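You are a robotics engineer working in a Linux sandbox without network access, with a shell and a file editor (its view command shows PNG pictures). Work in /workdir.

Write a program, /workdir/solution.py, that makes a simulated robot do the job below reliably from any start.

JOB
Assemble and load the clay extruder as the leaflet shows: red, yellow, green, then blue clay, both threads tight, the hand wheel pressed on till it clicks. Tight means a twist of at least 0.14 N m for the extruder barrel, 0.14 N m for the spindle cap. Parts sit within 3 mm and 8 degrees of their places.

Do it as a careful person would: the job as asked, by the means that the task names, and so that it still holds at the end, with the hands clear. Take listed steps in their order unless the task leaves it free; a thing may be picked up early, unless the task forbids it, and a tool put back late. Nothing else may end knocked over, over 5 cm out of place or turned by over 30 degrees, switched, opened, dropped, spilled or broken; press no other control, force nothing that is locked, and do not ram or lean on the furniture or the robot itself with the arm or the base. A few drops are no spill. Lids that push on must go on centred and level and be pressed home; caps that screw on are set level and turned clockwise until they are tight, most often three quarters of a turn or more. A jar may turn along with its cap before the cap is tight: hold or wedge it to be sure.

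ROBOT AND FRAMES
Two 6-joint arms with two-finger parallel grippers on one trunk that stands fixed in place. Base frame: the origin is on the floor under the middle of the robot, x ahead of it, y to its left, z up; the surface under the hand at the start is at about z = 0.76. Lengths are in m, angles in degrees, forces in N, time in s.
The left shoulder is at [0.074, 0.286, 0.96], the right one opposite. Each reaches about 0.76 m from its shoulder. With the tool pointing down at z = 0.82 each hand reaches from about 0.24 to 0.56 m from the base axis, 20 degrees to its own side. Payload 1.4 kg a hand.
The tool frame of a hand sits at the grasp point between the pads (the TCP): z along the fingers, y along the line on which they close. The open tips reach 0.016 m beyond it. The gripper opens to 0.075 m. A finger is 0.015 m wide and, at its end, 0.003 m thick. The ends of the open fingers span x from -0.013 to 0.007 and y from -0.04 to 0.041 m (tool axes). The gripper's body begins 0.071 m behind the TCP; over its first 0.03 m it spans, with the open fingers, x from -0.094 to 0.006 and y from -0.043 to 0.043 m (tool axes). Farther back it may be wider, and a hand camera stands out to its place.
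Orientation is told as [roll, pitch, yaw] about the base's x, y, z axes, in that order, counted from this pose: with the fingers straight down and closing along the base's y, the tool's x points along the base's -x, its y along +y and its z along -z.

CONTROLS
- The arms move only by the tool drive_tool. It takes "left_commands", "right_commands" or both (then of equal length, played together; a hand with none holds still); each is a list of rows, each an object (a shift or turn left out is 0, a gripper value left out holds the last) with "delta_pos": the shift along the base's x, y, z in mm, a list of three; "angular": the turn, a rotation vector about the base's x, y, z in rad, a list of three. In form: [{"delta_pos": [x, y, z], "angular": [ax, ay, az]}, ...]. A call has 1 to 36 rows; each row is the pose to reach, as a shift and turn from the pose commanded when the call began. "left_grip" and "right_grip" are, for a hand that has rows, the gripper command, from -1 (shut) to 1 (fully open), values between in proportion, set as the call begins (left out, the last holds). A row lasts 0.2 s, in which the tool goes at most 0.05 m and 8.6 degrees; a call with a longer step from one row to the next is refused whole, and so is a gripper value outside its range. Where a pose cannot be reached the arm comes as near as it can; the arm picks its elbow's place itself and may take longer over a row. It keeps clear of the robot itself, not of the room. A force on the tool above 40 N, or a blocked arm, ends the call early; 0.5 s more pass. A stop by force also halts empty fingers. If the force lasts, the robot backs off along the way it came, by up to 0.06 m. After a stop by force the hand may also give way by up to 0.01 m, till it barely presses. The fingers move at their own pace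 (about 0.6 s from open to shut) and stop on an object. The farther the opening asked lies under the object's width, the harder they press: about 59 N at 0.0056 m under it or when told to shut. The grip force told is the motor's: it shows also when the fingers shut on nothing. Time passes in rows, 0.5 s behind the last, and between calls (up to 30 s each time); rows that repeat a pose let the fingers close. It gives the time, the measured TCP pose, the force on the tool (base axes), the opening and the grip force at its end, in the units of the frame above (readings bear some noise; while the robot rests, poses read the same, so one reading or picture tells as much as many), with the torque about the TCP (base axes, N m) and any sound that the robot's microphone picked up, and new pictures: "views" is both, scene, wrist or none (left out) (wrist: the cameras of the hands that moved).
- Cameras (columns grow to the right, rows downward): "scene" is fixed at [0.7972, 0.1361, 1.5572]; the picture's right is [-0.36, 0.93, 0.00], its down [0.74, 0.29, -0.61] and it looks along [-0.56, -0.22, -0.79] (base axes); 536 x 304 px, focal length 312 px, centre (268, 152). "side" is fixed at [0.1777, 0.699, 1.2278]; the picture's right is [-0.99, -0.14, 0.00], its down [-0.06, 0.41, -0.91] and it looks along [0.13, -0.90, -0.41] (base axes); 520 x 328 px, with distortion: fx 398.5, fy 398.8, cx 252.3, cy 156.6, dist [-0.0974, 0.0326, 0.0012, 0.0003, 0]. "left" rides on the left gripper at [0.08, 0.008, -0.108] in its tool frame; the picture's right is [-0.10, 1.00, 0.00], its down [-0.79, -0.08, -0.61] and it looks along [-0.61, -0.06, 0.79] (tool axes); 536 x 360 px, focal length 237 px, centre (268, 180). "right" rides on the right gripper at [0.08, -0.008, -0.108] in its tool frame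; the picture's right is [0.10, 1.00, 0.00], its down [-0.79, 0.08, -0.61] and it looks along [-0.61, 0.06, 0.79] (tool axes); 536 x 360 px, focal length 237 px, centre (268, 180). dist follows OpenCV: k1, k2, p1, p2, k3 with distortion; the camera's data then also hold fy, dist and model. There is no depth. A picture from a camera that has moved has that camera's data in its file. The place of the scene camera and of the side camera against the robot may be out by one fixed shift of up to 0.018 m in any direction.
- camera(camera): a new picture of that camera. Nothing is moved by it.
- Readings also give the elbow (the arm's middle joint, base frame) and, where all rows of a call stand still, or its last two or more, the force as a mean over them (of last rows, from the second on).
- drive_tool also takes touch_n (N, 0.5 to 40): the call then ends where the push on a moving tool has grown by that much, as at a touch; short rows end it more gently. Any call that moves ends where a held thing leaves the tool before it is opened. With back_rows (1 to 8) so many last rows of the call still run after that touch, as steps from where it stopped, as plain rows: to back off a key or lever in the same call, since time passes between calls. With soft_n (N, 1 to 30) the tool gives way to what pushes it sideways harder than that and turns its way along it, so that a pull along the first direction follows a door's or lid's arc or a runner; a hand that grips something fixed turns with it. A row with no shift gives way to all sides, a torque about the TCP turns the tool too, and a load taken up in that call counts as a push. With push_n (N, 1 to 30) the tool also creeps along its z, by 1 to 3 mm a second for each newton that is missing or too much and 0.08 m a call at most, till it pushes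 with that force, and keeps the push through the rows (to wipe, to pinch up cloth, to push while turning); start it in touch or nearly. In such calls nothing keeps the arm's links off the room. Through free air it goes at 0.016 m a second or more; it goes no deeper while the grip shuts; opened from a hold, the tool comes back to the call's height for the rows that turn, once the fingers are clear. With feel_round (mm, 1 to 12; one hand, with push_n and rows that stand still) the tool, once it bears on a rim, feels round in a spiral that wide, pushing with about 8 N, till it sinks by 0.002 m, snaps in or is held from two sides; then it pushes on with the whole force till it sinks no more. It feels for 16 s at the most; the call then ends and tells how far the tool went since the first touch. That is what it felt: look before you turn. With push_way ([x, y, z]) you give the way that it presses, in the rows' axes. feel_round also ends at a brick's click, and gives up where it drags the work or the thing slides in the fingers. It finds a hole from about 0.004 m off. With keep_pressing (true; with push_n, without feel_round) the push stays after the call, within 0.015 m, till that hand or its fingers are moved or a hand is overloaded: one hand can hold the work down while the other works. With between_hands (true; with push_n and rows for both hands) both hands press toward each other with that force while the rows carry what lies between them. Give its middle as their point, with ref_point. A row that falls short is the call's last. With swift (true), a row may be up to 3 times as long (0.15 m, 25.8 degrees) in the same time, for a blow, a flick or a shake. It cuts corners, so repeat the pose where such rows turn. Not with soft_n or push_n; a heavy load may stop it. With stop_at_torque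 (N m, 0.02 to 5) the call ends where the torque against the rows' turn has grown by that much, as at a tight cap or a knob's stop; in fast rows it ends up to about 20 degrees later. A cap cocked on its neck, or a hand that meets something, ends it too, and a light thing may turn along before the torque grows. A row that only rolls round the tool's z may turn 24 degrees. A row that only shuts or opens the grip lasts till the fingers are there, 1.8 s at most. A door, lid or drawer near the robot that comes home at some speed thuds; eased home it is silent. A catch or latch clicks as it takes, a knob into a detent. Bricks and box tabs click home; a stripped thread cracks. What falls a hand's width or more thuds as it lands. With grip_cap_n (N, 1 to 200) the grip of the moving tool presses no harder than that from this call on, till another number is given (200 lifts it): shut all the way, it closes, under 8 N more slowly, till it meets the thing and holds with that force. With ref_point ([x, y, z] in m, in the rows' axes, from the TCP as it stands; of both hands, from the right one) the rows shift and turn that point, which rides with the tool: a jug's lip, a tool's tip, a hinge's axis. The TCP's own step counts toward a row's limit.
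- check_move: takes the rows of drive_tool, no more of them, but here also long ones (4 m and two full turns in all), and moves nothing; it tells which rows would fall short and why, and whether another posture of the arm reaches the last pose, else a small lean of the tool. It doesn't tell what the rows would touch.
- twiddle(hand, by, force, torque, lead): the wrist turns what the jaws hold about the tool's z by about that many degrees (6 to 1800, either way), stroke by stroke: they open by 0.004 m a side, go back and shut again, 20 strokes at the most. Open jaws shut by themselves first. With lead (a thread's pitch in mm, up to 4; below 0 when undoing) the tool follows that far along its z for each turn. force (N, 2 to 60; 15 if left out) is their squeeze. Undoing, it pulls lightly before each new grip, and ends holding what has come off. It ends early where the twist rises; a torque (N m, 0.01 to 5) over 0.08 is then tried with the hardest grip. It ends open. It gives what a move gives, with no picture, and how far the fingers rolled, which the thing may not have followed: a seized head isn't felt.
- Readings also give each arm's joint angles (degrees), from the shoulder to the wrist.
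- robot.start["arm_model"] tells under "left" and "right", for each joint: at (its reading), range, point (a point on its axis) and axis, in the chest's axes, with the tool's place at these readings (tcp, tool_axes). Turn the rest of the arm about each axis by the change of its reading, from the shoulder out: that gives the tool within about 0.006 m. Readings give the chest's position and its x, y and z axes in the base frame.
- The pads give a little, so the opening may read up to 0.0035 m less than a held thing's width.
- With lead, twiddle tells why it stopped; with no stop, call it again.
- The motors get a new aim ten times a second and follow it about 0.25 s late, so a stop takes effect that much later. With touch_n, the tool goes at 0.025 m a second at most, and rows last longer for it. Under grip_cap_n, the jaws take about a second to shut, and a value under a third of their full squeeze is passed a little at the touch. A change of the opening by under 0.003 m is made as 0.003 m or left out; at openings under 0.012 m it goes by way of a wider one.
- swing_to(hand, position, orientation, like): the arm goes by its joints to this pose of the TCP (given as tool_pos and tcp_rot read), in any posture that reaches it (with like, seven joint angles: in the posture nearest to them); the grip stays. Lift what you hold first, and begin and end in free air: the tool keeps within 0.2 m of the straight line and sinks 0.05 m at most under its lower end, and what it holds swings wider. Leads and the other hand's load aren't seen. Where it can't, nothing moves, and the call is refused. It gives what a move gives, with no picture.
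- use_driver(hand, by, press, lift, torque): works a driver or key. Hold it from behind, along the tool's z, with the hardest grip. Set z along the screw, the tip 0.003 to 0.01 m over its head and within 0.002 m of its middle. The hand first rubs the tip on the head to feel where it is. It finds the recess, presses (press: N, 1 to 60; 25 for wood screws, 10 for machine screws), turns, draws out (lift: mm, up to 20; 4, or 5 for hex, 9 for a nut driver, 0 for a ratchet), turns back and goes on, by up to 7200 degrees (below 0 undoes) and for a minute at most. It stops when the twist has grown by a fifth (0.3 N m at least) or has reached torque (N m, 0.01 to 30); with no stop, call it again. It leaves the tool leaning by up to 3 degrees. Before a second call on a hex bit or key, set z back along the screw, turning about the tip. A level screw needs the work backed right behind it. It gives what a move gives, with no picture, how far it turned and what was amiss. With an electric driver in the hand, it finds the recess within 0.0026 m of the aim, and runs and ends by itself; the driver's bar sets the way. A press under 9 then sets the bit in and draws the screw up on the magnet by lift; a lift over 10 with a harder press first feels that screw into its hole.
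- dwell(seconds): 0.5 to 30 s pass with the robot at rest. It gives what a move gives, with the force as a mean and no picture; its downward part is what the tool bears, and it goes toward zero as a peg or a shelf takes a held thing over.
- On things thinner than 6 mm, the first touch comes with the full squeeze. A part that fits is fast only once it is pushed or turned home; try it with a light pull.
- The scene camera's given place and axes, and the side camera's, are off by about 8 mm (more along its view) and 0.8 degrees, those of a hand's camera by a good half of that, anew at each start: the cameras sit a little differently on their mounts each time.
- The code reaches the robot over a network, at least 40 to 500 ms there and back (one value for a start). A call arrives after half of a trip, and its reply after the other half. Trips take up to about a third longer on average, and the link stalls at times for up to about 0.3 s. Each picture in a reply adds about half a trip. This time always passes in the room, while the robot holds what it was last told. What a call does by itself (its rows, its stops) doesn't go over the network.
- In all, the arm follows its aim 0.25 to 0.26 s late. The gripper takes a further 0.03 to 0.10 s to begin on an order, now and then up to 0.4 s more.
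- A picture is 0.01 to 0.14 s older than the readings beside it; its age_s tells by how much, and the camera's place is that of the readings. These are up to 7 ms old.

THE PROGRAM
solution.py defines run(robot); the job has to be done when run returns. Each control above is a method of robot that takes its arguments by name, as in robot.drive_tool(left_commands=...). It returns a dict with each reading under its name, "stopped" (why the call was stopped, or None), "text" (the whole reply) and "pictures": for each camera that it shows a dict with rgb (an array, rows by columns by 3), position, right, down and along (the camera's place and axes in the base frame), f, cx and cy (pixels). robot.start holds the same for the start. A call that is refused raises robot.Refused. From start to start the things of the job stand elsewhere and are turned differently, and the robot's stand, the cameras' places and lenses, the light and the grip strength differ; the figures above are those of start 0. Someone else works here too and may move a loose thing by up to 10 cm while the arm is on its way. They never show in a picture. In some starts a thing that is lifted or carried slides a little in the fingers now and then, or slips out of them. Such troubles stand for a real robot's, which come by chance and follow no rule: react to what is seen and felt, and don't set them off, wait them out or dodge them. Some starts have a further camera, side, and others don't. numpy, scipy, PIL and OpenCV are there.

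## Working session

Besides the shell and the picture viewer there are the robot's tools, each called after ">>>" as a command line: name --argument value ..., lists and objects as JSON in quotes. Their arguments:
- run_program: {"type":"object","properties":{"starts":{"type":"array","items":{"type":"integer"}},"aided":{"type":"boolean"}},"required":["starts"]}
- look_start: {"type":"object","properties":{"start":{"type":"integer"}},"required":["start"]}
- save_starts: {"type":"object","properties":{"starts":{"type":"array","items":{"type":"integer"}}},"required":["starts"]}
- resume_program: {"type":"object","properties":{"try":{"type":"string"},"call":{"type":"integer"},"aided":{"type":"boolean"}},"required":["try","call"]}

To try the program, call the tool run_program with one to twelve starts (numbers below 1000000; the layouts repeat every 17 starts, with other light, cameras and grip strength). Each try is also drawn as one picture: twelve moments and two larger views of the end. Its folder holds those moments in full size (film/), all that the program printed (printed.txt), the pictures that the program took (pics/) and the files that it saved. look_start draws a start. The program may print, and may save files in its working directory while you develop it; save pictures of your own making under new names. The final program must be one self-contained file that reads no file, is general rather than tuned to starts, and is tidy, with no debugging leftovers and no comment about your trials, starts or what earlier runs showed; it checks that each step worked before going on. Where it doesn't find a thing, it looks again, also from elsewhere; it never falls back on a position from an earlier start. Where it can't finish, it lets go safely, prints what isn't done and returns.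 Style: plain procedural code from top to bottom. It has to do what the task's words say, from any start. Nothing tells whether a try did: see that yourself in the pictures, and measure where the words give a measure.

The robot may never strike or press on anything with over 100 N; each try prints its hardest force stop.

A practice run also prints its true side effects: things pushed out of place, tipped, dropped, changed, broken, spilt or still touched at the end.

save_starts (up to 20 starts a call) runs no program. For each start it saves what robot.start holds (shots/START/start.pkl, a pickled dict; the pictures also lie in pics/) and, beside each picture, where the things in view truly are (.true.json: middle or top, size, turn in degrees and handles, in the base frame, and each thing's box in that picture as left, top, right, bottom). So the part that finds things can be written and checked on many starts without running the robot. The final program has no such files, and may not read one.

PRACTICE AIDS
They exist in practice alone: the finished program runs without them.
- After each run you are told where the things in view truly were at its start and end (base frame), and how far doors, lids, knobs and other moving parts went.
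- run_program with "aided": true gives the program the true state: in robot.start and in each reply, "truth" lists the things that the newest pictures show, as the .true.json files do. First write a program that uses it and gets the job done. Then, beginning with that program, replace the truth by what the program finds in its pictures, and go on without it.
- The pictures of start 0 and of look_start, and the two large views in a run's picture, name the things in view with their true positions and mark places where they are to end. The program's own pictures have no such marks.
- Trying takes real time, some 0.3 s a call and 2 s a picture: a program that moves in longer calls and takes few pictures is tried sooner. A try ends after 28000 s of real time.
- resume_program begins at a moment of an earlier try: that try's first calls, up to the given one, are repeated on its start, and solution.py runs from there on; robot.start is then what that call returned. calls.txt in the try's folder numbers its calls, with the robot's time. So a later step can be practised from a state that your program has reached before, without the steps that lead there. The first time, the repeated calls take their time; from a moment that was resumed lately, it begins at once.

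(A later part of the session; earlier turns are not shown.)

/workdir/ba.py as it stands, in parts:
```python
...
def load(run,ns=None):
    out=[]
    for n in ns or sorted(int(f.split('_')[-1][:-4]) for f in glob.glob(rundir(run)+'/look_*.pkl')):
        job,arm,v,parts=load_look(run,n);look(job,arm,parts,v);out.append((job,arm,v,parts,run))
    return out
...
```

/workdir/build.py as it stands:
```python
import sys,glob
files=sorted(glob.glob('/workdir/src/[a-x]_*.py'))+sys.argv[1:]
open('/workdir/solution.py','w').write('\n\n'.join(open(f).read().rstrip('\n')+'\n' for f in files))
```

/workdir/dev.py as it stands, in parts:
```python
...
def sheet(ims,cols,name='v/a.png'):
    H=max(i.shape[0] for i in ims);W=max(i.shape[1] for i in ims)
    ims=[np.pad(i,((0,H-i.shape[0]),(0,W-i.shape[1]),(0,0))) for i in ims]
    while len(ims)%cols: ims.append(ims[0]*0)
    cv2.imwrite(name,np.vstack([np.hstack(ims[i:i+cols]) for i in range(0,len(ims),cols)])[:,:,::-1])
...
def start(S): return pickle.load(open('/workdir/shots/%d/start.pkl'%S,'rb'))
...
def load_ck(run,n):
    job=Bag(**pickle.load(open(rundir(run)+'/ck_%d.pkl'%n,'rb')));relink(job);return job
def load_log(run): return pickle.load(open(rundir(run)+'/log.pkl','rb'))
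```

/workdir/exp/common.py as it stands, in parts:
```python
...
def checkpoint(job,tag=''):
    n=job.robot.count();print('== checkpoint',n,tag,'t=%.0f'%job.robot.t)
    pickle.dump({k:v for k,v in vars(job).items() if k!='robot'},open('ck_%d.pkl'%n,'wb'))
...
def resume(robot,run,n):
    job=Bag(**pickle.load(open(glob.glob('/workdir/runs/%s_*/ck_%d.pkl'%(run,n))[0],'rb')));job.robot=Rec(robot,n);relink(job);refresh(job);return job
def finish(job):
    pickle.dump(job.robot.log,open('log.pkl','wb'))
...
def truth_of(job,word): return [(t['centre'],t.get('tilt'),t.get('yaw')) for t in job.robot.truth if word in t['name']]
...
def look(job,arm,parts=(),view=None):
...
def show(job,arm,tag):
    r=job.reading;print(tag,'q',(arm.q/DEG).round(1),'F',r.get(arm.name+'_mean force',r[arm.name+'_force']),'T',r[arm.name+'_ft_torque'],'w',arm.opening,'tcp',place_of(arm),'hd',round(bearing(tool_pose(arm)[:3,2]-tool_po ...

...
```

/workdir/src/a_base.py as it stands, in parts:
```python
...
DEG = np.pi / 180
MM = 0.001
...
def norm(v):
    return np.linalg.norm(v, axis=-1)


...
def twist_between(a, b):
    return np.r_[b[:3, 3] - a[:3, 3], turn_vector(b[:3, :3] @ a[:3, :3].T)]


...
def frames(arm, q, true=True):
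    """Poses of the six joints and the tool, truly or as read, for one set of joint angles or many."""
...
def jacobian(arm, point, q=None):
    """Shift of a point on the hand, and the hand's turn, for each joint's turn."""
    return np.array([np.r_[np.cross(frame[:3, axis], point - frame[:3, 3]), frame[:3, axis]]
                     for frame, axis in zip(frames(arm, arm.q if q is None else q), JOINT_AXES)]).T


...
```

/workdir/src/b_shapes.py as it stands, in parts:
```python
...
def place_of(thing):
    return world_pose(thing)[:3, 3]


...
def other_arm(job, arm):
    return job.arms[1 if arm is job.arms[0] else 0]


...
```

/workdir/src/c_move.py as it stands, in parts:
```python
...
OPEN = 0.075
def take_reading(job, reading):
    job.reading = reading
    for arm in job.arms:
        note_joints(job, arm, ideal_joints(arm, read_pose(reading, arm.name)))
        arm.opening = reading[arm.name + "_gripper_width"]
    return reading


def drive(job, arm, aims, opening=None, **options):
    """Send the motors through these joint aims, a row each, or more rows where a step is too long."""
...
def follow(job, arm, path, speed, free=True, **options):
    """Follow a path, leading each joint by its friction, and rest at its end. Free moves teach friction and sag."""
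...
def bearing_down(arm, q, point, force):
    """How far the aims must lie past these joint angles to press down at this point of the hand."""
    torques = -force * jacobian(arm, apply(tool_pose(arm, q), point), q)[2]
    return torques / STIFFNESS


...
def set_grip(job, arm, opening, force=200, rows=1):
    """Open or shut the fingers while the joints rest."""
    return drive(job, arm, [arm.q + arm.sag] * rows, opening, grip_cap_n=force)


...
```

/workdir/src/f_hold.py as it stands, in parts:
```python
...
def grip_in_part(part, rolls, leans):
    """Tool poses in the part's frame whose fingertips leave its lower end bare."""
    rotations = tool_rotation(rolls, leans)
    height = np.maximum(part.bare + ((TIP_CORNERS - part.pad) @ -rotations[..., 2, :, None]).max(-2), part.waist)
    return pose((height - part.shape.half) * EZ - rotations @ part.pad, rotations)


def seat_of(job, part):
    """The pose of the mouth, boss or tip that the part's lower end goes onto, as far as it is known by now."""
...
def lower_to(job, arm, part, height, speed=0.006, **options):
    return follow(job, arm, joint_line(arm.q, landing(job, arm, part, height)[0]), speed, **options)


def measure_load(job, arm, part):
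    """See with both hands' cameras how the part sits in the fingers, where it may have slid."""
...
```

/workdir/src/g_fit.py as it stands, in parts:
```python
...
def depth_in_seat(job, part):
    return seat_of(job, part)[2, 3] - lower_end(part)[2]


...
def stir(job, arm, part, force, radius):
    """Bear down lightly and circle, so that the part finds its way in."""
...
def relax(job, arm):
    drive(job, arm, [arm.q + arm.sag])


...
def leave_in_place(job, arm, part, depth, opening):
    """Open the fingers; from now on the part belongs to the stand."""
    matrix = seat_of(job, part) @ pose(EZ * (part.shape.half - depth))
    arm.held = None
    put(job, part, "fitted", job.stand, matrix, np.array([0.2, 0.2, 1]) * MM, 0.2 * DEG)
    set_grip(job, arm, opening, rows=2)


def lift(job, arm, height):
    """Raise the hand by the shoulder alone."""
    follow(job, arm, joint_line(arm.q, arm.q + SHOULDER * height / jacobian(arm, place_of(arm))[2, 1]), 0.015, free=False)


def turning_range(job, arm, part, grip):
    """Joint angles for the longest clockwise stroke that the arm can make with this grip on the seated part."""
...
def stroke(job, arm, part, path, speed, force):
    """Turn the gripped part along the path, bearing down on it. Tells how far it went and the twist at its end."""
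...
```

View /workdir/start0/pics/000_scene.png

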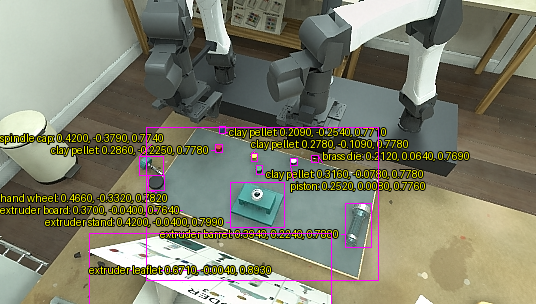

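```bash
cd /workdir; tail -40 runs/027_start10/printed.txt | cut -c1-260
cat > exp/e18.py <<'E'
def run(robot):
    job=resume(robot,'027',639);L,R=job.arms;part=job.wheel;arm=part.parent;o=other_arm(job,arm)
    def tell(tag):
        job.robot.camera(camera='scene');print(tag,truth_of(job,'wheel'),truth_of(job,'cap'),truth_of(job,'stand'),round(depth_in_seat(job,part)/MM,1),'t',job.robot.t)
    try:
        take_reading(job,job.robot.dwell(seconds=.5));tell('start');show(job,arm,'s');print(job.reading.keys())
        lower_to(job,arm,part,seat_of(job,part)[2,3]-6*MM,free=False);tell('low');show(job,arm,'s')
        stir(job,arm,part,2,1.5*MM);tell('stirred');show(job,arm,'s')
        for F in (5,10,15,20,25,30,35):
            q=arm.q;rest=q+arm.sag
            r=drive(job,arm,[rest+bearing_down(arm,q,part.pad,f) for f in (F-2.5,F,F,F)]);tell('F %d'%F);show(job,arm,'s')
            if 'click' in r['text']: print(r['text'],{k:v for k,v in r.items() if k not in('text','pictures','truth')});break
        relax(job,arm);tell('relaxed');measure_load(job,arm,part);tell('measured');checkpoint(job,'pressed')
        leave_in_place(job,arm,part,depth_in_seat(job,part),OPEN);lift(job,arm,.04);tell('end');look(job,o,[part])
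    except Exception: traceback.print_exc(file=__import__('sys').stdout)
    finish(job)
E
python build.py exp/common.py exp/e18.py
```

```text
stroke 11.46 [-0.01 -0.03  0.11] [ 3.8 -5.   2.4] 0.0 74.9
F 35 [([0.47, 0.008, 0.948], 0, -78.0)] [([0.47, 0.008, 0.869], 0, -153.0)] [([0.47, 0.008, 0.799], 0, -91.0)] 11.2 t 1039.2
stroke 11.92 [0.07 0.02 0.08] [ 3.8 -5.5 -0.8] 0.0 74.9
F 35 [([0.47, 0.008, 0.948], 0, -78.0)] [([0.47, 0.008, 0.869], 0, -153.0)] [([0.47, 0.008, 0.799], 0, -91.0)] 11.2 t 1042.9
stroke 13.97 [ 0.   -0.08  0.11] [-4.2  1.4 -0.3] 0.1 74.9
F 35 [([0.47, 0.008, 0.948], 0, -78.0)] [([0.47, 0.008, 0.869], 0, -153.0)] [([0.47, 0.008, 0.799], 0, -91.0)] 11.2 t 1046.8
stroke 10.97 [-0.05 -0.05  0.13] [-7.   3.8 -0.1] 42.5 0.0
F 50 [([0.47, 0.008, 0.948], 0, -78.0)] [([0.47, 0.008, 0.869], 0, -153.0)] [([0.47, 0.008, 0.799], 0, -91.0)] 11.2 t 1052.3
stroke 11.12 [-0.07  0.    0.13] [-6.8  3.   0.7] 42.0 0.0
F 50 [([0.47, 0.008, 0.948], 0, -78.0)] [([0.47, 0.008, 0.869], 0, -153.0)] [([0.47, 0.008, 0.799], 0, -91.0)] 11.2 t 1057.9
stroke 11.43 [-0.16 -0.07  0.15] [-8.1  4.6 -1.6] 42.1 0.0
F 200 [([0.47, 0.008, 0.948], 0, -78.0)] [([0.47, 0.008, 0.869], 0, -153.0)] [([0.47, 0.008, 0.799], 0, -91.0)] 11.2 t 1063.4
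  look 591 left {'mat': 0.8, 'stand': 0.79, 'barrel': 0.8, 'cap': 0.73} [-0.5  0.4 -0.   0.   0.1  0.2] [array([-0.4,  0.1, -0.9])] 0.1s
done [([0.47, 0.008, 0.948], 0, -78.0)] [([0.47, 0.008, 0.869], 0, -153.0)] [([0.47, 0.008, 0.799], 0, -91.0)] 12.2 t 1068.7
== checkpoint 592 cap on t=1069
right 40 1.9144688416896098 {('left', 30): np.float64(0.19), ('left', 35): np.float64(0.9), ('left', 40): np.float64(0.85), ('left', 45): np.float64(0.8), ('left', 50): np.float64(0.75), ('left', 55): np.float64(0.7), ('left', 60): np.float64(0.65), ('left', 6
  look 594 right {'mat': 0.89, 'stand': 0.6, 'barrel': 0.0, 'cap': 0.0, 'wheel': 0.83} [-1.5  2.3 -1.3  0.4  0.4  0.1] [array([ 1.2, -0.7,  0. ])] 0.1s
  look 596 right {'mat': 0.88, 'stand': 0.52, 'barrel': 0.0, 'cap': 0.0, 'wheel': 0.79} [0.1 0.8 0.2 0.2 0.  0.4] [array([ 0.3, -0. ,  0. ])] 0.1s
width 0.0422
== checkpoint 599 picked t=1082
  look 603 left {'mat': 0.92, 'stand': 0.83, 'barrel': 0.87, 'cap': 0.85, 'wheel': 0.89} [ 0.1 -1.3 -0.4 -0.1 -0.1 -0.1] [array([ 1.3, -0.4, -1.9])] 0.1s
  look 604 right {'mat': 0.92, 'stand': 0.0, 'barrel': 0.0, 'cap': 0.8, 'wheel': 0.76} [-0.4 -0.2 -0.5 -0.   0.1 -0. ] [array([ 0.1,  0.4, -0.1])] 0.1s
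align wheel 31.84 [-0.97  0.28 -0.  ] 0.28
  look 613 left {'mat': 0.92, 'stand': 0.81, 'barrel': 0.89, 'cap': 0.83, 'wheel': 0.82} [-0.1 -0.1  0.1  0.  -0.   0. ] [array([ 0.1, -0.2, -0.2])] 0.2s
  look 614 right {'mat': 0.94, 'stand': 0.0, 'barrel': 0.0, 'cap': 0.83, 'wheel': 0.75} [ 0.1  0.3 -0.1 -0.  -0.   0. ] [array([0. , 0.4, 0.1])] 0.1s
align wheel 2.26 [-1.25  0.13 -0.  ] 0.44
  look 622 left {'mat': 0.93, 'stand': 0.81, 'barrel': 0.88, 'cap': 0.86, 'wheel': 0.83} [-0. -0.  0. -0. -0.  0.] [array([ 0.1, -0. , -0.1])] 0.2s
  look 623 right {'mat': 0.95, 'stand': 0.0, 'barrel': 0.44, 'cap': 0.83, 'wheel': 0.78} [ 0.2 -0.2 -0.3 -0.   0.  -0. ] [array([-0. , -0.5, -0.1])] 0.2s
align wheel -0.47 [-0.44  0.92 -0.  ] 0.69
  look 626 left {'mat': 0.94, 'stand': 0.79, 'barrel': 0.88, 'cap': 0.85, 'wheel': 0.85} [-0.1  0.  -0.1  0.   0.   0. ] [array([-0.5, -0.3,  0.1])] 0.2s
  look 627 right {'mat': 0.94, 'stand': 0.0, 'barrel': 0.38, 'cap': 0.82, 'wheel': 0.75} [ 0.1  0.  -0.2 -0.   0.   0. ] [array([-0.1, -0.2, -0.1])] 0.2s
align wheel -0.34 [0.38 0.79 0.  ] 0.33
  look 633 left {'mat': 0.94, 'stand': 0.77, 'barrel': 0.86, 'cap': 0.86, 'wheel': 0.81} [-0.  -0.1 -0.  -0.  -0.  -0. ] [array([0.8, 0.2, 0.1])] 0.2s
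  look 634 right {'mat': 0.95, 'stand': 0.0, 'barrel': 0.38, 'cap': 0.84, 'wheel': 0.79} [ 0.2 -0.4 -0.1 -0.   0.  -0.1] [array([-0. , -0.7, -0.3])] 0.2s
align wheel -0.32 [-1.    0.63 -0.  ] 1.2
  look 638 left {'mat': 0.94, 'stand': 0.77, 'barrel': 0.87, 'cap': 0.86, 'wheel': 0.83} [-0.  -0.  -0.1 -0.   0.   0. ] [array([-0.1, -0.1, -0. ])] 0.2s
  look 639 right {'mat': 0.95, 'stand': 0.0, 'barrel': 0.39, 'cap': 0.84, 'wheel': 0.76} [-0.1  0.4 -0.   0.   0.   0.1] [array([-0.1,  0.6,  0.1])] 0.2s
align wheel -1.13 [-0.15 -0.09  0.  ] 0.63
[([0.47, 0.008, 0.995], 1, -13.0)] [([0.47, 0.008, 0.948], 0, -78.0)] [0.4702 0.0086 0.9942]
== checkpoint 639 aligned t=1131
```

>>> resume_program --try "027_start10" --call 639 --aided true

```text
start 10: the program ran to its end; ended at 1162 s after 29 calls; force stops 0; side effects: none; picture: runs/028_start10/film.png
truly, at the start (base frame, m): brass die middle [0.332, -0.037, 0.774], turned 174.0 degrees; clay pellet middle [0.436, -0.088, 0.778], turned 75.0 degrees; clay pellet middle [0.342, 0.085, 0.778], turned 78.0 degrees; clay pellet middle [0.303, 0.038, 0.778], turned 2.0 degrees; clay pellet middle [0.335, 0.146, 0.778], turned -7.0 degrees; piston middle [0.362, 0.293, 0.776], turned 60.0 degrees; extruder barrel middle [0.416, 0.244, 0.788], turned 92.0 degrees; spindle cap middle [0.512, -0.156, 0.783], turned 75.0 degrees; hand wheel middle [0.351, -0.278, 0.782], turned -65.0 degrees; extruder board middle [0.42, 0.01, 0.764], turned -90.0 degrees; extruder stand middle [0.47, 0.01, 0.799], turned -90.0 degrees; extruder leaflet middle [0.7, -0.003, 0.893], turned -86.0 degrees
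truly, at the end (base frame, m): brass die middle [0.47, 0.008, 0.829], turned -170.0 degrees; clay pellet middle [0.47, 0.007, 0.844], turned 48.0 degrees; clay pellet middle [0.471, 0.009, 0.862], turned 89.0 degrees; clay pellet middle [0.471, 0.008, 0.88], turned 17.0 degrees; clay pellet middle [0.47, 0.008, 0.898], turned -12.0 degrees; extruder barrel middle [0.47, 0.008, 0.869], turned -153.0 degrees; spindle cap middle [0.47, 0.008, 0.948], turned -78.0 degrees; hand wheel middle [0.47, 0.008, 0.986], turned -12.0 degrees; extruder stand middle [0.47, 0.008, 0.799], turned -91.0 degrees; extruder board middle [0.42, 0.009, 0.764], turned -90.0 degrees; extruder leaflet middle [0.7, -0.003, 0.893], turned -86.0 degrees
0.92, 19.97] T [0.14, -0.18, -0.02] w 0.0422 tcp [0.459  0.0017 0.9934] hd 36.9
  STOP drive_tool stopped in row 4 (right hand): the arm was blocked; the commanded pose is now the measured one
  TEXT ['stops so far: 1', 'stopped in row 4 (right hand): the arm was blocked; the commanded pose is now the measured one']
F 25 [([0.47, 0.008, 0.986], 0, -12.0)] [([0.47, 0.008, 0.948], 0, -78.0)] [([0.47, 0.008, 0.799], 0, -91.0)] 10.2 t 1149.9
s q [ 35.1  28.8 -19.4 -46.3   2.1   3.6] F [4.17, 2.56, 26.09] T [-0.04, 0.17, -0.05] w 0.0422 tcp [0.4626 0.0051 0.9994] hd 36.6
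  STOP drive_tool stopped in row 7 (right hand): the arm was blocked; the commanded pose is now the measured one
  TEXT ['stops so far: 2', 'stopped in row 7 (right hand): the arm was blocked; the commanded pose is now the measured one']
F 30 [([0.47, 0.008, 0.986], 0, -12.0)] [([0.47, 0.008, 0.948], 0, -78.0)] [([0.47, 0.008, 0.799], 0, -91.0)] 11.2 t 1152.4
s q [ 35.1  28.9 -19.5 -46.    2.1   3.6] F [0.2, 0.7, 3.4] T [0.09, 0.1, -0.04] w 0.0422 tcp [0.4621 0.0047 0.9984] hd 36.6
  STOP drive_tool stopped in row 7 (right hand): the arm was blocked; the commanded pose is now the measured one
  TEXT ['stops so far: 3', 'stopped in row 7 (right hand): the arm was blocked; the commanded pose is now the measured one']
F 35 [([0.47, 0.008, 0.986], 0, -12.0)] [([0.47, 0.008, 0.948], 0, -78.0)] [([0.47, 0.008, 0.799], 0, -91.0)] 11.3 t 1154.9
s q [ 35.2  28.9 -19.6 -45.9   1.9   3.6] F [-0.1, -0.6, 2.3] T [0.1, 0.05, -0.06] w 0.0422 tcp [0.462  0.0046 0.9984] hd 36.6
  TEXT ['stops so far: 3']
relaxed [([0.47, 0.008, 0.986], 0, -12.0)] [([0.47, 0.008, 0.948], 0, -78.0)] [([0.47, 0.008, 0.799], 0, -91.0)] 9.3 t 1156.3
  look 662 left {'mat': 0.93, 'stand': 0.8, 'barrel': 0.91, 'cap': 0.87, 'wheel': 0.85} [ 0.2  0.2 -0.1 -0.  -0.   0. ] [array([ 0.9,  0. , -0.4])] 0.2s
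  look 663 right {'mat': 0.93, 'stand': 0.0, 'barrel': 0.77, 'cap': 0.84, 'wheel': 0.78} [ 0.5 -0.2  0.   0.2  0.  -0.1] [array([ 0.2, -0.5,  0.4])] 0.2s
measured [([0.47, 0.008, 0.986], 0, -12.0)] [([0.47, 0.008, 0.948], 0, -78.0)] [([0.47, 0.008, 0.799], 0, -91.0)] 10.1 t 1156.3
== checkpoint 664 pressed t=1156
  TEXT ['stops so far: 3']
  TEXT ['stops so far: 3']
end [([0.47, 0.008, 0.986], 0, -12.0)] [([0.47, 0.008, 0.948], 0, -78.0)] [([0.47, 0.008, 0.799], 0, -91.0)] 10.1 t 1161.4
  look 668 left {'mat': 0.94, 'stand': 0.81, 'barrel': 0.9, 'cap': 0.86, 'wheel': 0.88} [ 0.   0.  -0.1 -0.   0.   0. ] [array([-0. , -0. ,  0.1])] 0.2s
```

```bash
cd /workdir; cat runs/028_start10/printed.txt | cut -c1-260 | head -30; python - <<'E'
from dev import *
for e in load_log('028'):
    if e['call']=='drive_tool':
        r=e['r'];print(e['n'],len(e['args'].get('right_commands',[])),r['right_tool_pos'],r['right_force'],r.get('stopped'),[k for k in r if not k.startswith(('left','right','chest'))])
E
```

```text
start [([0.47, 0.008, 0.995], 1, -13.0)] [([0.47, 0.008, 0.948], 0, -78.0)] [([0.47, 0.008, 0.799], 0, -91.0)] 0.7 t 1132.8
s q [ 35.   28.4 -20.7 -45.3   2.2   3.5] F [3.64, 3.05, 2.14] T [-0.03, 0.06, -0.02] w 0.0422 tcp [0.4636 0.0043 1.0088] hd 36.5
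dict_keys(['stopped', 'text', 'time_s', 'left_tool_pos', 'left_tcp_rot', 'left_force', 'left_mean force', 'left_ft_torque', 'left_gripper_width', 'left_grasp_force', 'left_joint angles', 'left_elbow', 'right_tool_pos', 'right_tcp_rot', 'right_force', 'right_me
low [([0.47, 0.008, 0.993], 0, -13.0)] [([0.47, 0.008, 0.948], 0, -78.0)] [([0.47, 0.008, 0.799], 0, -91.0)] 2.6 t 1134.9
s q [ 34.9  28.5 -20.5 -45.4   2.2   3.5] F [0.3, 0.0, 1.0] T [-0.03, 0.06, -0.06] w 0.0422 tcp [0.4633 0.0042 1.007 ] hd 36.5
stirred [([0.47, 0.008, 0.987], 0, -13.0)] [([0.47, 0.008, 0.948], 0, -78.0)] [([0.47, 0.008, 0.799], 0, -91.0)] 8.8 t 1139.8
s q [ 35.   28.9 -20.1 -45.6   2.1   3.5] F [0.5, 1.7, 3.3] T [-0.06, 0.05, -0.05] w 0.0422 tcp [0.4633 0.0037 1.0008] hd 36.4
F 5 [([0.47, 0.008, 0.987], 0, -13.0)] [([0.47, 0.008, 0.948], 0, -78.0)] [([0.47, 0.008, 0.799], 0, -91.0)] 9.4 t 1141.8
s q [ 35.   29.  -20.2 -45.5   2.1   3.7] F [0.63, 0.52, 5.33] T [0.03, -0.02, -0.04] w 0.0422 tcp [0.4629 0.004  1.0003] hd 36.6
F 10 [([0.47, 0.008, 0.987], 0, -13.0)] [([0.47, 0.008, 0.948], 0, -78.0)] [([0.47, 0.008, 0.799], 0, -91.0)] 10.4 t 1143.7
s q [ 35.   29.1 -20.2 -45.2   2.    3.9] F [0.61, 0.81, 9.06] T [0.08, -0.07, -0.03] w 0.0422 tcp [0.4626 0.0032 0.9994] hd 36.7
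F 15 [([0.47, 0.008, 0.987], 0, -13.0)] [([0.47, 0.008, 0.948], 0, -78.0)] [([0.47, 0.008, 0.799], 0, -91.0)] 12.2 t 1145.6
s q [ 35.2  29.1 -20.  -44.8   1.9   4. ] F [0.88, 0.38, 14.04] T [0.06, -0.11, -0.04] w 0.0422 tcp [0.4603 0.0026 0.9976] hd 36.8
  TEXT ['heard: snap']
F 20 [([0.47, 0.008, 0.986], 0, -13.0)] [([0.47, 0.008, 0.948], 0, -78.0)] [([0.47, 0.008, 0.799], 0, -91.0)] 16.4 t 1147.5
s q [ 35.2  29.  -19.3 -45.    1.7   4.1] F [2.18, 0.92, 19.97] T [0.14, -0.18, -0.02] w 0.0422 tcp [0.459  0.0017 0.9934] hd 36.9
  STOP drive_tool stopped in row 4 (right hand): the arm was blocked; the commanded pose is now the measured one
  TEXT ['stops so far: 1', 'stopped in row 4 (right hand): the arm was blocked; the commanded pose is now the measured one']
F 25 [([0.47, 0.008, 0.986], 0, -12.0)] [([0.47, 0.008, 0.948], 0, -78.0)] [([0.47, 0.008, 0.799], 0, -91.0)] 10.2 t 1149.9
s q [ 35.1  28.8 -19.4 -46.3   2.1   3.6] F [4.17, 2.56, 26.09] T [-0.04, 0.17, -0.05] w 0.0422 tcp [0.4626 0.0051 0.9994] hd 36.6
  STOP drive_tool stopped in row 7 (right hand): the arm was blocked; the commanded pose is now the measured one
  TEXT ['stops so far: 2', 'stopped in row 7 (right hand): the arm was blocked; the commanded pose is now the measured one']
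F 30 [([0.47, 0.008, 0.986], 0, -12.0)] [([0.47, 0.008, 0.948], 0, -78.0)] [([0.47, 0.008, 0.799], 0, -91.0)] 11.2 t 1152.4
s q [ 35.1  28.9 -19.5 -46.    2.1   3.6] F [0.2, 0.7, 3.4] T [0.09, 0.1, -0.04] w 0.0422 tcp [0.4621 0.0047 0.9984] hd 36.6
  STOP drive_tool stopped in row 7 (right hand): the arm was blocked; the commanded pose is now the measured one
  TEXT ['stops so far: 3', 'stopped in row 7 (right hand): the arm was blocked; the commanded pose is now the measured one']
F 35 [([0.47, 0.008, 0.986], 0, -12.0)] [([0.47, 0.008, 0.948], 0, -78.0)] [([0.47, 0.008, 0.799], 0, -91.0)] 11.3 t 1154.9
s q [ 35.2  28.9 -19.6 -45.9   1.9   3.6] F [-0.1, -0.6, 2.3] T [0.1, 0.05, -0.06] w 0.0422 tcp [0.462  0.0046 0.9984] hd 36.6
  TEXT ['stops so far: 3']
relaxed [([0.47, 0.008, 0.986], 0, -12.0)] [([0.47, 0.008, 0.948], 0, -78.0)] [([0.47, 0.008, 0.799], 0, -91.0)] 9.3 t 1156.3
642 5 [0.4742, -0.0058, 0.9999] [0.3, 0.0, 1.0] None ['stopped', 'time_s', 'truth']
644 19 [0.4741, -0.0063, 0.9939] [0.5, 1.7, 3.3] None ['stopped', 'time_s', 'truth']
646 4 [0.4737, -0.006, 0.9934] [0.2, 0.6, 5.3] None ['stopped', 'time_s', 'truth']
648 4 [0.4733, -0.0068, 0.9925] [0.7, 0.9, 9.6] None ['stopped', 'time_s', 'truth']
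650 4 [0.471, -0.0075, 0.9909] [0.7, -0.2, 14.3] None ['stopped', 'time_s', 'truth']
652 4 [0.4696, -0.0084, 0.9868] [1.5, 0.1, 20.5] None ['stopped', 'time_s', 'heard', 'truth']
654 4 [0.4735, -0.005, 0.9922] [-0.6, -0.7, 2.0] stopped in row 4 (right hand): the arm was blocked; the commanded pose is now the measured one ['stopped', 'time_s', 'stops so far', 'stopped in row 4 (right hand)', 'truth']
656 8 [0.4729, -0.0054, 0.9913] [0.2, 0.7, 3.4] stopped in row 7 (right hand): the arm was blocked; the commanded pose is now the measured one ['stopped', 'time_s', 'stops so far', 'stopped in row 7 (right hand)', 'truth']
658 9 [0.4728, -0.0055, 0.9913] [-0.1, -0.6, 2.3] stopped in row 7 (right hand): the arm was blocked; the commanded pose is now the measured one ['stopped', 'time_s', 'stops so far', 'stopped in row 7 (right hand)', 'truth']
660 1 [0.4739, -0.0049, 0.9931] [-0.3, -1.4, 2.0] None ['stopped', 'time_s', 'stops so far', 'truth']
665 2 [0.4732, -0.0053, 0.9922] [0.2, 0.3, 1.9] None ['stopped', 'time_s', 'stops so far', 'truth']
666 7 [0.4704, -0.0085, 1.0194] [3.2, 1.0, 2.6] None ['stopped', 'time_s', 'stops so far', 'truth']
```

```bash
cd /workdir; python - <<'E'
from dev import *
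job=load_ck('028',664);arm=job.arms[1];part=job.wheel
for F in (20,22.5,25,27.5):
    d=bearing_down(arm,arm.q,part.pad,F);t=twist_between(frames(arm,arm.q,False)[6],frames(arm,arm.q+d,False)[6])
    print(F,d/DEG,t[:3]/MM,norm(t[:3])/MM,norm(t[3:])/DEG)
print(jacobian(arm,place_of(part))[2])
E
grep -h "blocked" runs/*/printed.txt | sort | uniq -c | sort -rn | head -20
```

```text
20 [ 0.1234  7.3412  5.4641 14.9082 -0.1429  0.0554] [ -71.8696  -49.9615 -100.2088] 133.05333849622662 27.71219746336287
22.5 [ 0.1388  8.2588  6.1471 16.7717 -0.1608  0.0623] [ -82.0926  -57.1145 -108.9571] 147.894907985601 31.17625117360843
25 [ 0.1542  9.1765  6.8301 18.6353 -0.1786  0.0692] [ -92.4452  -64.3675 -116.8355] 162.29554003463383 34.640310932011154
27.5 [ 0.1696 10.0941  7.5131 20.4988 -0.1965  0.0762] [-102.8836  -71.6894 -123.844 ] 176.24347445448925 38.104376614751864
[-0.0086 -0.5145 -0.3835 -0.1321  0.0013 -0.0006]
      2   STOP drive_tool stopped in row 7 (right hand): the arm was blocked; the commanded pose is now the measured one
      1 <run_path>.Trouble: the right arm did not get where it was sent (stopped in row 13 (right hand): the arm was blocked; the commanded pose is now the measured one)
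      1   TEXT ['stops so far: 3', 'stopped in row 7 (right hand): the arm was blocked; the commanded pose is now the measured one']
      1   TEXT ['stops so far: 2', 'stopped in row 7 (right hand): the arm was blocked; the commanded pose is now the measured one']
      1   TEXT ['stops so far: 1', 'stopped in row 4 (right hand): the arm was blocked; the commanded pose is now the measured one']
      1   TEXT ['stops so far: 1', 'stopped in row 13 (right hand): the arm was blocked; the commanded pose is now the measured one']
      1   STOP drive_tool stopped in row 4 (right hand): the arm was blocked; the commanded pose is now the measured one
      1   STOP drive_tool stopped in row 13 (right hand): the arm was blocked; the commanded pose is now the measured one
```

```bash
cd /workdir; cat > exp/e19.py <<'E'
def run(robot):
    job=resume(robot,'026',563);L,R=job.arms;part=job.cap;arm=L;o=R;grip=grip_in_part(part,0.,50*DEG)
    def tell(tag):
        job.robot.camera(camera='scene');print(tag,truth_of(job,'cap'),truth_of(job,'barrel'),truth_of(job,'stand'),round(depth_in_seat(job,part)/MM,1),'t',job.robot.t)
    try:
        take_reading(job,job.robot.dwell(seconds=.5));tell('start')
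        path=turning_range(job,arm,part,grip);i=norm(path-arm.q).argmin()
        follow(job,arm,path[:i+1][::-1],.045);last=0
        for F in (35,)*10+(45,45,200,200):
            if F!=last: set_grip(job,arm,0,F,4)
            last=F
            i=norm(path-arm.q).argmin()
            stroke(job,arm,part,path[i:i+4],.014,8);tell('F %d'%F)
        relax(job,arm);set_grip(job,arm,OPEN,rows=1)
        lift(job,arm,.05);tell('done')
    except Exception: traceback.print_exc(file=__import__('sys').stdout)
    finish(job)
E
python build.py exp/common.py exp/e19.py
```

```text
(no output)
```

>>> resume_program --try "026_start10" --call 563 --aided true

```text
start 10: the program ran to its end; ended at 1073 s after 38 calls; force stops 0; side effects: none; picture: runs/029_start10/film.png
truly, at the start (base frame, m): brass die middle [0.332, -0.037, 0.774], turned 174.0 degrees; clay pellet middle [0.436, -0.088, 0.778], turned 75.0 degrees; clay pellet middle [0.342, 0.085, 0.778], turned 78.0 degrees; clay pellet middle [0.303, 0.038, 0.778], turned 2.0 degrees; clay pellet middle [0.335, 0.146, 0.778], turned -7.0 degrees; piston middle [0.362, 0.293, 0.776], turned 60.0 degrees; extruder barrel middle [0.416, 0.244, 0.788], turned 92.0 degrees; spindle cap middle [0.512, -0.156, 0.783], turned 75.0 degrees; hand wheel middle [0.351, -0.278, 0.782], turned -65.0 degrees; extruder board middle [0.42, 0.01, 0.764], turned -90.0 degrees; extruder stand middle [0.47, 0.01, 0.799], turned -90.0 degrees; extruder leaflet middle [0.7, -0.003, 0.893], turned -86.0 degrees
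truly, at the end (base frame, m): brass die middle [0.47, 0.009, 0.829], turned -170.0 degrees; clay pellet middle [0.47, 0.008, 0.844], turned 48.0 degrees; clay pellet middle [0.47, 0.009, 0.862], turned 88.0 degrees; clay pellet middle [0.47, 0.009, 0.88], turned 17.0 degrees; clay pellet middle [0.47, 0.008, 0.898], turned -13.0 degrees; piston middle [0.47, 0.008, 0.914], turned 25.0 degrees; extruder barrel middle [0.47, 0.009, 0.869], turned -154.0 degrees; spindle cap middle [0.47, 0.009, 0.947], turned -133.0 degrees; hand wheel middle [0.351, -0.278, 0.782], turned -65.0 degrees; extruder stand middle [0.47, 0.009, 0.799], turned -92.0 degrees; extruder board middle [0.42, 0.01, 0.764], turned -90.0 degrees; extruder leaflet middle [0.7, -0.003, 0.893], turned -86.0 degrees; kneaded clay lump middle [0.879, -0.02, 0.773]
[0.04 0.02 0.1 ] [ 2.7 -6.2  9.8] 30.1 39.1
F 35 [([0.47, 0.008, 0.948], 0, -95.0)] [([0.47, 0.008, 0.869], 0, -153.0)] [([0.47, 0.008, 0.799], 0, -91.0)] 11.2 t 1032.4
stroke 8.47 [-0.07 -0.03  0.13] [ 1.2 -5.2 10.5] 30.2 39.1
F 35 [([0.47, 0.008, 0.947], 0, -104.0)] [([0.47, 0.008, 0.869], 0, -153.0)] [([0.47, 0.008, 0.799], 0, -91.0)] 11.2 t 1035.0
stroke 9.18 [ 0.1  -0.08  0.19] [ 2.  -6.8  8.3] 30.2 39.1
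F 35 [([0.47, 0.008, 0.947], 0, -113.0)] [([0.47, 0.008, 0.869], 0, -153.0)] [([0.47, 0.008, 0.799], 0, -91.0)] 11.2 t 1037.6
stroke 8.7 [0.04 0.1  0.34] [ 1.5 -4.8  8.4] 30.3 39.1
F 35 [([0.47, 0.008, 0.947], 0, -121.0)] [([0.47, 0.008, 0.869], 0, -153.0)] [([0.47, 0.008, 0.799], 0, -91.0)] 11.2 t 1040.1
stroke 8.54 [0.04 0.03 0.37] [ 1.2 -5.9  9.1] 29.4 39.1
F 35 [([0.47, 0.008, 0.947], 0, -129.0)] [([0.47, 0.008, 0.869], 0, -153.0)] [([0.47, 0.008, 0.799], 0, -92.0)] 11.2 t 1042.6
stroke 9.46 [0.01 0.08 0.29] [ 3.5 -6.   8.4] 30.1 38.0
F 35 [([0.47, 0.008, 0.947], 0, -132.0)] [([0.47, 0.008, 0.869], 0, -153.0)] [([0.47, 0.008, 0.799], 0, -92.0)] 11.2 t 1045.6
stroke 7.0 [0.04 0.06 0.79] [ 2.3 -6.7  7.9] 31.2 38.4
F 35 [([0.47, 0.008, 0.947], 0, -132.0)] [([0.47, 0.008, 0.869], 0, -153.0)] [([0.47, 0.008, 0.799], 0, -92.0)] 11.2 t 1048.1
stroke 5.64 [-0.04  0.25  0.78] [ 3.4 -6.3  6.2] 33.1 38.8
F 35 [([0.47, 0.008, 0.947], 0, -132.0)] [([0.47, 0.008, 0.869], 0, -153.0)] [([0.47, 0.008, 0.799], 0, -92.0)] 11.2 t 1050.6
stroke 6.59 [-0.16  0.13  0.58] [-3.8 -0.6  4.7] 35.2 39.1
F 35 [([0.47, 0.009, 0.947], 0, -132.0)] [([0.47, 0.009, 0.869], 0, -153.0)] [([0.47, 0.008, 0.799], 0, -92.0)] 11.2 t 1053.2
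stroke 6.77 [-0.24  0.12  0.5 ] [-2.7 -1.5  5.5] 41.7 38.4
F 45 [([0.47, 0.009, 0.947], 0, -132.0)] [([0.47, 0.009, 0.869], 0, -154.0)] [([0.47, 0.009, 0.799], 0, -92.0)] 11.2 t 1058.2
stroke 6.05 [-0.31  0.09  0.56] [-3.6 -1.9  4.9] 37.5 37.6
F 45 [([0.47, 0.009, 0.947], 0, -132.0)] [([0.47, 0.009, 0.869], 0, -154.0)] [([0.47, 0.009, 0.799], 0, -92.0)] 11.2 t 1060.6
stroke 5.58 [-0.25  0.04  0.73] [-5.3 -2.6  4. ] 53.2 37.2
F 200 [([0.47, 0.009, 0.947], 0, -133.0)] [([0.47, 0.009, 0.869], 0, -154.0)] [([0.47, 0.009, 0.799], 0, -92.0)] 11.2 t 1065.0
stroke 4.03 [0.11 0.13 1.21] [-5.5 -4.4  5.2] 53.6 37.6
F 200 [([0.47, 0.009, 0.947], 0, -133.0)] [([0.47, 0.009, 0.869], 0, -154.0)] [([0.47, 0.009, 0.799], 0, -92.0)] 11.2 t 1067.6
done [([0.47, 0.009, 0.947], 0, -133.0)] [([0.47, 0.009, 0.869], 0, -154.0)] [([0.47, 0.009, 0.799], 0, -92.0)] 11.2 t 1072.3
```

```bash
cd /workdir; cat runs/029_start10/printed.txt | cut -c1-200
```

```text
start [([0.47, 0.008, 0.948], 0, -78.0)] [([0.47, 0.008, 0.869], 0, -153.0)] [([0.47, 0.008, 0.799], 0, -91.0)] 11.2 t 1016.8
stroke 8.07 [-0.03 -0.04  0.1 ] [ 2.5 -7.7 10.5] 30.4 39.1
F 35 [([0.47, 0.008, 0.948], 0, -86.0)] [([0.47, 0.008, 0.869], 0, -153.0)] [([0.47, 0.008, 0.799], 0, -91.0)] 11.2 t 1029.5
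stroke 9.23 [0.04 0.02 0.1 ] [ 2.7 -6.2  9.8] 30.1 39.1
F 35 [([0.47, 0.008, 0.948], 0, -95.0)] [([0.47, 0.008, 0.869], 0, -153.0)] [([0.47, 0.008, 0.799], 0, -91.0)] 11.2 t 1032.4
stroke 8.47 [-0.07 -0.03  0.13] [ 1.2 -5.2 10.5] 30.2 39.1
F 35 [([0.47, 0.008, 0.947], 0, -104.0)] [([0.47, 0.008, 0.869], 0, -153.0)] [([0.47, 0.008, 0.799], 0, -91.0)] 11.2 t 1035.0
stroke 9.18 [ 0.1  -0.08  0.19] [ 2.  -6.8  8.3] 30.2 39.1
F 35 [([0.47, 0.008, 0.947], 0, -113.0)] [([0.47, 0.008, 0.869], 0, -153.0)] [([0.47, 0.008, 0.799], 0, -91.0)] 11.2 t 1037.6
stroke 8.7 [0.04 0.1  0.34] [ 1.5 -4.8  8.4] 30.3 39.1
F 35 [([0.47, 0.008, 0.947], 0, -121.0)] [([0.47, 0.008, 0.869], 0, -153.0)] [([0.47, 0.008, 0.799], 0, -91.0)] 11.2 t 1040.1
stroke 8.54 [0.04 0.03 0.37] [ 1.2 -5.9  9.1] 29.4 39.1
F 35 [([0.47, 0.008, 0.947], 0, -129.0)] [([0.47, 0.008, 0.869], 0, -153.0)] [([0.47, 0.008, 0.799], 0, -92.0)] 11.2 t 1042.6
stroke 9.46 [0.01 0.08 0.29] [ 3.5 -6.   8.4] 30.1 38.0
F 35 [([0.47, 0.008, 0.947], 0, -132.0)] [([0.47, 0.008, 0.869], 0, -153.0)] [([0.47, 0.008, 0.799], 0, -92.0)] 11.2 t 1045.6
stroke 7.0 [0.04 0.06 0.79] [ 2.3 -6.7  7.9] 31.2 38.4
F 35 [([0.47, 0.008, 0.947], 0, -132.0)] [([0.47, 0.008, 0.869], 0, -153.0)] [([0.47, 0.008, 0.799], 0, -92.0)] 11.2 t 1048.1
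stroke 5.64 [-0.04  0.25  0.78] [ 3.4 -6.3  6.2] 33.1 38.8
F 35 [([0.47, 0.008, 0.947], 0, -132.0)] [([0.47, 0.008, 0.869], 0, -153.0)] [([0.47, 0.008, 0.799], 0, -92.0)] 11.2 t 1050.6
stroke 6.59 [-0.16  0.13  0.58] [-3.8 -0.6  4.7] 35.2 39.1
F 35 [([0.47, 0.009, 0.947], 0, -132.0)] [([0.47, 0.009, 0.869], 0, -153.0)] [([0.47, 0.008, 0.799], 0, -92.0)] 11.2 t 1053.2
stroke 6.77 [-0.24  0.12  0.5 ] [-2.7 -1.5  5.5] 41.7 38.4
F 45 [([0.47, 0.009, 0.947], 0, -132.0)] [([0.47, 0.009, 0.869], 0, -154.0)] [([0.47, 0.009, 0.799], 0, -92.0)] 11.2 t 1058.2
stroke 6.05 [-0.31  0.09  0.56] [-3.6 -1.9  4.9] 37.5 37.6
F 45 [([0.47, 0.009, 0.947], 0, -132.0)] [([0.47, 0.009, 0.869], 0, -154.0)] [([0.47, 0.009, 0.799], 0, -92.0)] 11.2 t 1060.6
stroke 5.58 [-0.25  0.04  0.73] [-5.3 -2.6  4. ] 53.2 37.2
F 200 [([0.47, 0.009, 0.947], 0, -133.0)] [([0.47, 0.009, 0.869], 0, -154.0)] [([0.47, 0.009, 0.799], 0, -92.0)] 11.2 t 1065.0
stroke 4.03 [0.11 0.13 1.21] [-5.5 -4.4  5.2] 53.6 37.6
F 200 [([0.47, 0.009, 0.947], 0, -133.0)] [([0.47, 0.009, 0.869], 0, -154.0)] [([0.47, 0.009, 0.799], 0, -92.0)] 11.2 t 1067.6
done [([0.47, 0.009, 0.947], 0, -133.0)] [([0.47, 0.009, 0.869], 0, -154.0)] [([0.47, 0.009, 0.799], 0, -92.0)] 11.2 t 1072.3
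```

```bash
cd /workdir; python - <<'E'
from dev import *
import json
ims=[start(S)['pictures']['scene']['rgb'] for S in range(17)]
sheet(ims[:9],3,'v/a.png');sheet(ims[9:],3,'v/b.png')
for S in range(17):
    T={}
    for f in sorted(glob.glob('shots/%d/pics/*.true.json'%S)):
        for t in json.load(open(f))['things']: T[(t['name'],tuple(t['centre']))]=t
    b=[t for t in T.values() if t['name']=='extruder board'][0]
    print(S,b['centre'],b['yaw'],np.round(start(S)['pictures']['scene']['position'],2),'side' in start(S)['pictures'],[(t['name'][-6:],t['centre'],t['tilt']) for t in T.values() if t['name'] in('brass die','clay pellet','piston','hand wheel') and (t['tilt']>2 or t['foot_top_z'][0]<.767)],[(t['name'][-6:],t['centre'],t['tilt']) for t in T.values() if t['name'] in('extruder barrel','spindle cap') and t['tilt'] not in(95,107)],len([t for t in T.values() if t['name'] in('brass die','clay pellet','piston','hand wheel','extruder barrel','spindle cap')]))
E
```

```text
0 [0.37, -0.04, 0.764] -90.0 [0.8  0.14 1.56] True [('ss die', [0.212, 0.064, 0.769], 25), ('pellet', [0.209, -0.254, 0.771], 20)] [] 9
1 [0.47, -0.04, 0.764] -90.0 [ 0.5  -0.09  2.11] True [] [('barrel', [0.316, 0.121, 0.783], 89)] 9
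2 [0.47, -0.04, 0.764] -90.0 [0.66 0.   1.71] True [] [] 9
3 [0.47, -0.04, 0.764] -90.0 [ 0.24 -0.38  1.73] True [('ss die', [0.489, 0.265, 0.77], 37), ('pellet', [0.469, -0.354, 0.769], 0)] [] 9
4 [0.52, -0.04, 0.764] -90.0 [0.21 0.27 1.72] True [('pellet', [0.358, 0.066, 0.77], 90)] [('le cap', [0.383, -0.072, 0.779], 116)] 9
5 [0.37, 0.01, 0.764] -90.0 [ 0.73 -0.16  1.58] True [('ss die', [0.205, 0.122, 0.765], 0)] [] 9
6 [0.52, 0.06, 0.764] -90.0 [0.27 0.24 1.79] True [('pellet', [0.359, -0.107, 0.772], 26)] [] 9
7 [0.37, 0.01, 0.764] -90.0 [0.05 0.74 1.36] True [('piston', [0.388, 0.321, 0.77], 22)] [] 9
8 [0.37, 0.01, 0.764] -90.0 [ 0.82 -0.04  1.65] True [('piston', [0.207, 0.173, 0.767], 0), (' wheel', [0.311, -0.309, 0.777], 56)] [] 9
9 [0.42, 0.06, 0.764] -90.0 [ 0.12 -0.12  1.83] True [('ss die', [0.258, 0.096, 0.765], 0)] [('barrel', [0.305, 0.333, 0.786], 96), ('le cap', [0.28, -0.113, 0.78], 112)] 9
10 [0.42, 0.01, 0.764] -90.0 [0.59 0.04 1.69] True [] [] 9
11 [0.42, -0.04, 0.764] -90.0 [ 0.88 -0.07  1.54] True [('pellet', [0.249, -0.243, 0.77], 90), ('piston', [0.261, 0.091, 0.77], 90)] [('barrel', [0.304, 0.221, 0.787], 96), ('le cap', [0.444, -0.327, 0.777], 97)] 9
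12 [0.37, -0.04, 0.764] -90.0 [0.25 0.16 1.76] True [('ss die', [0.214, -0.177, 0.77], 30)] [('barrel', [0.328, 0.277, 0.782], 89), ('le cap', [0.379, -0.335, 0.777], 97)] 9
13 [0.37, 0.01, 0.764] -90.0 [0.14 0.2  1.74] True [] [('barrel', [0.338, 0.276, 0.786], 97)] 9
14 [0.47, -0.04, 0.764] -90.0 [ 0.63 -0.07  1.72] True [('piston', [0.455, 0.276, 0.77], 90)] [] 9
15 [0.47, 0.06, 0.764] -90.0 [0.67 0.15 1.69] True [('pellet', [0.308, 0.106, 0.769], 0), ('piston', [0.31, 0.063, 0.77], 90)] [('barrel', [0.348, 0.261, 0.786], 97)] 9
16 [0.37, -0.04, 0.764] -90.0 [0.75 0.13 1.57] True [] [] 9
```

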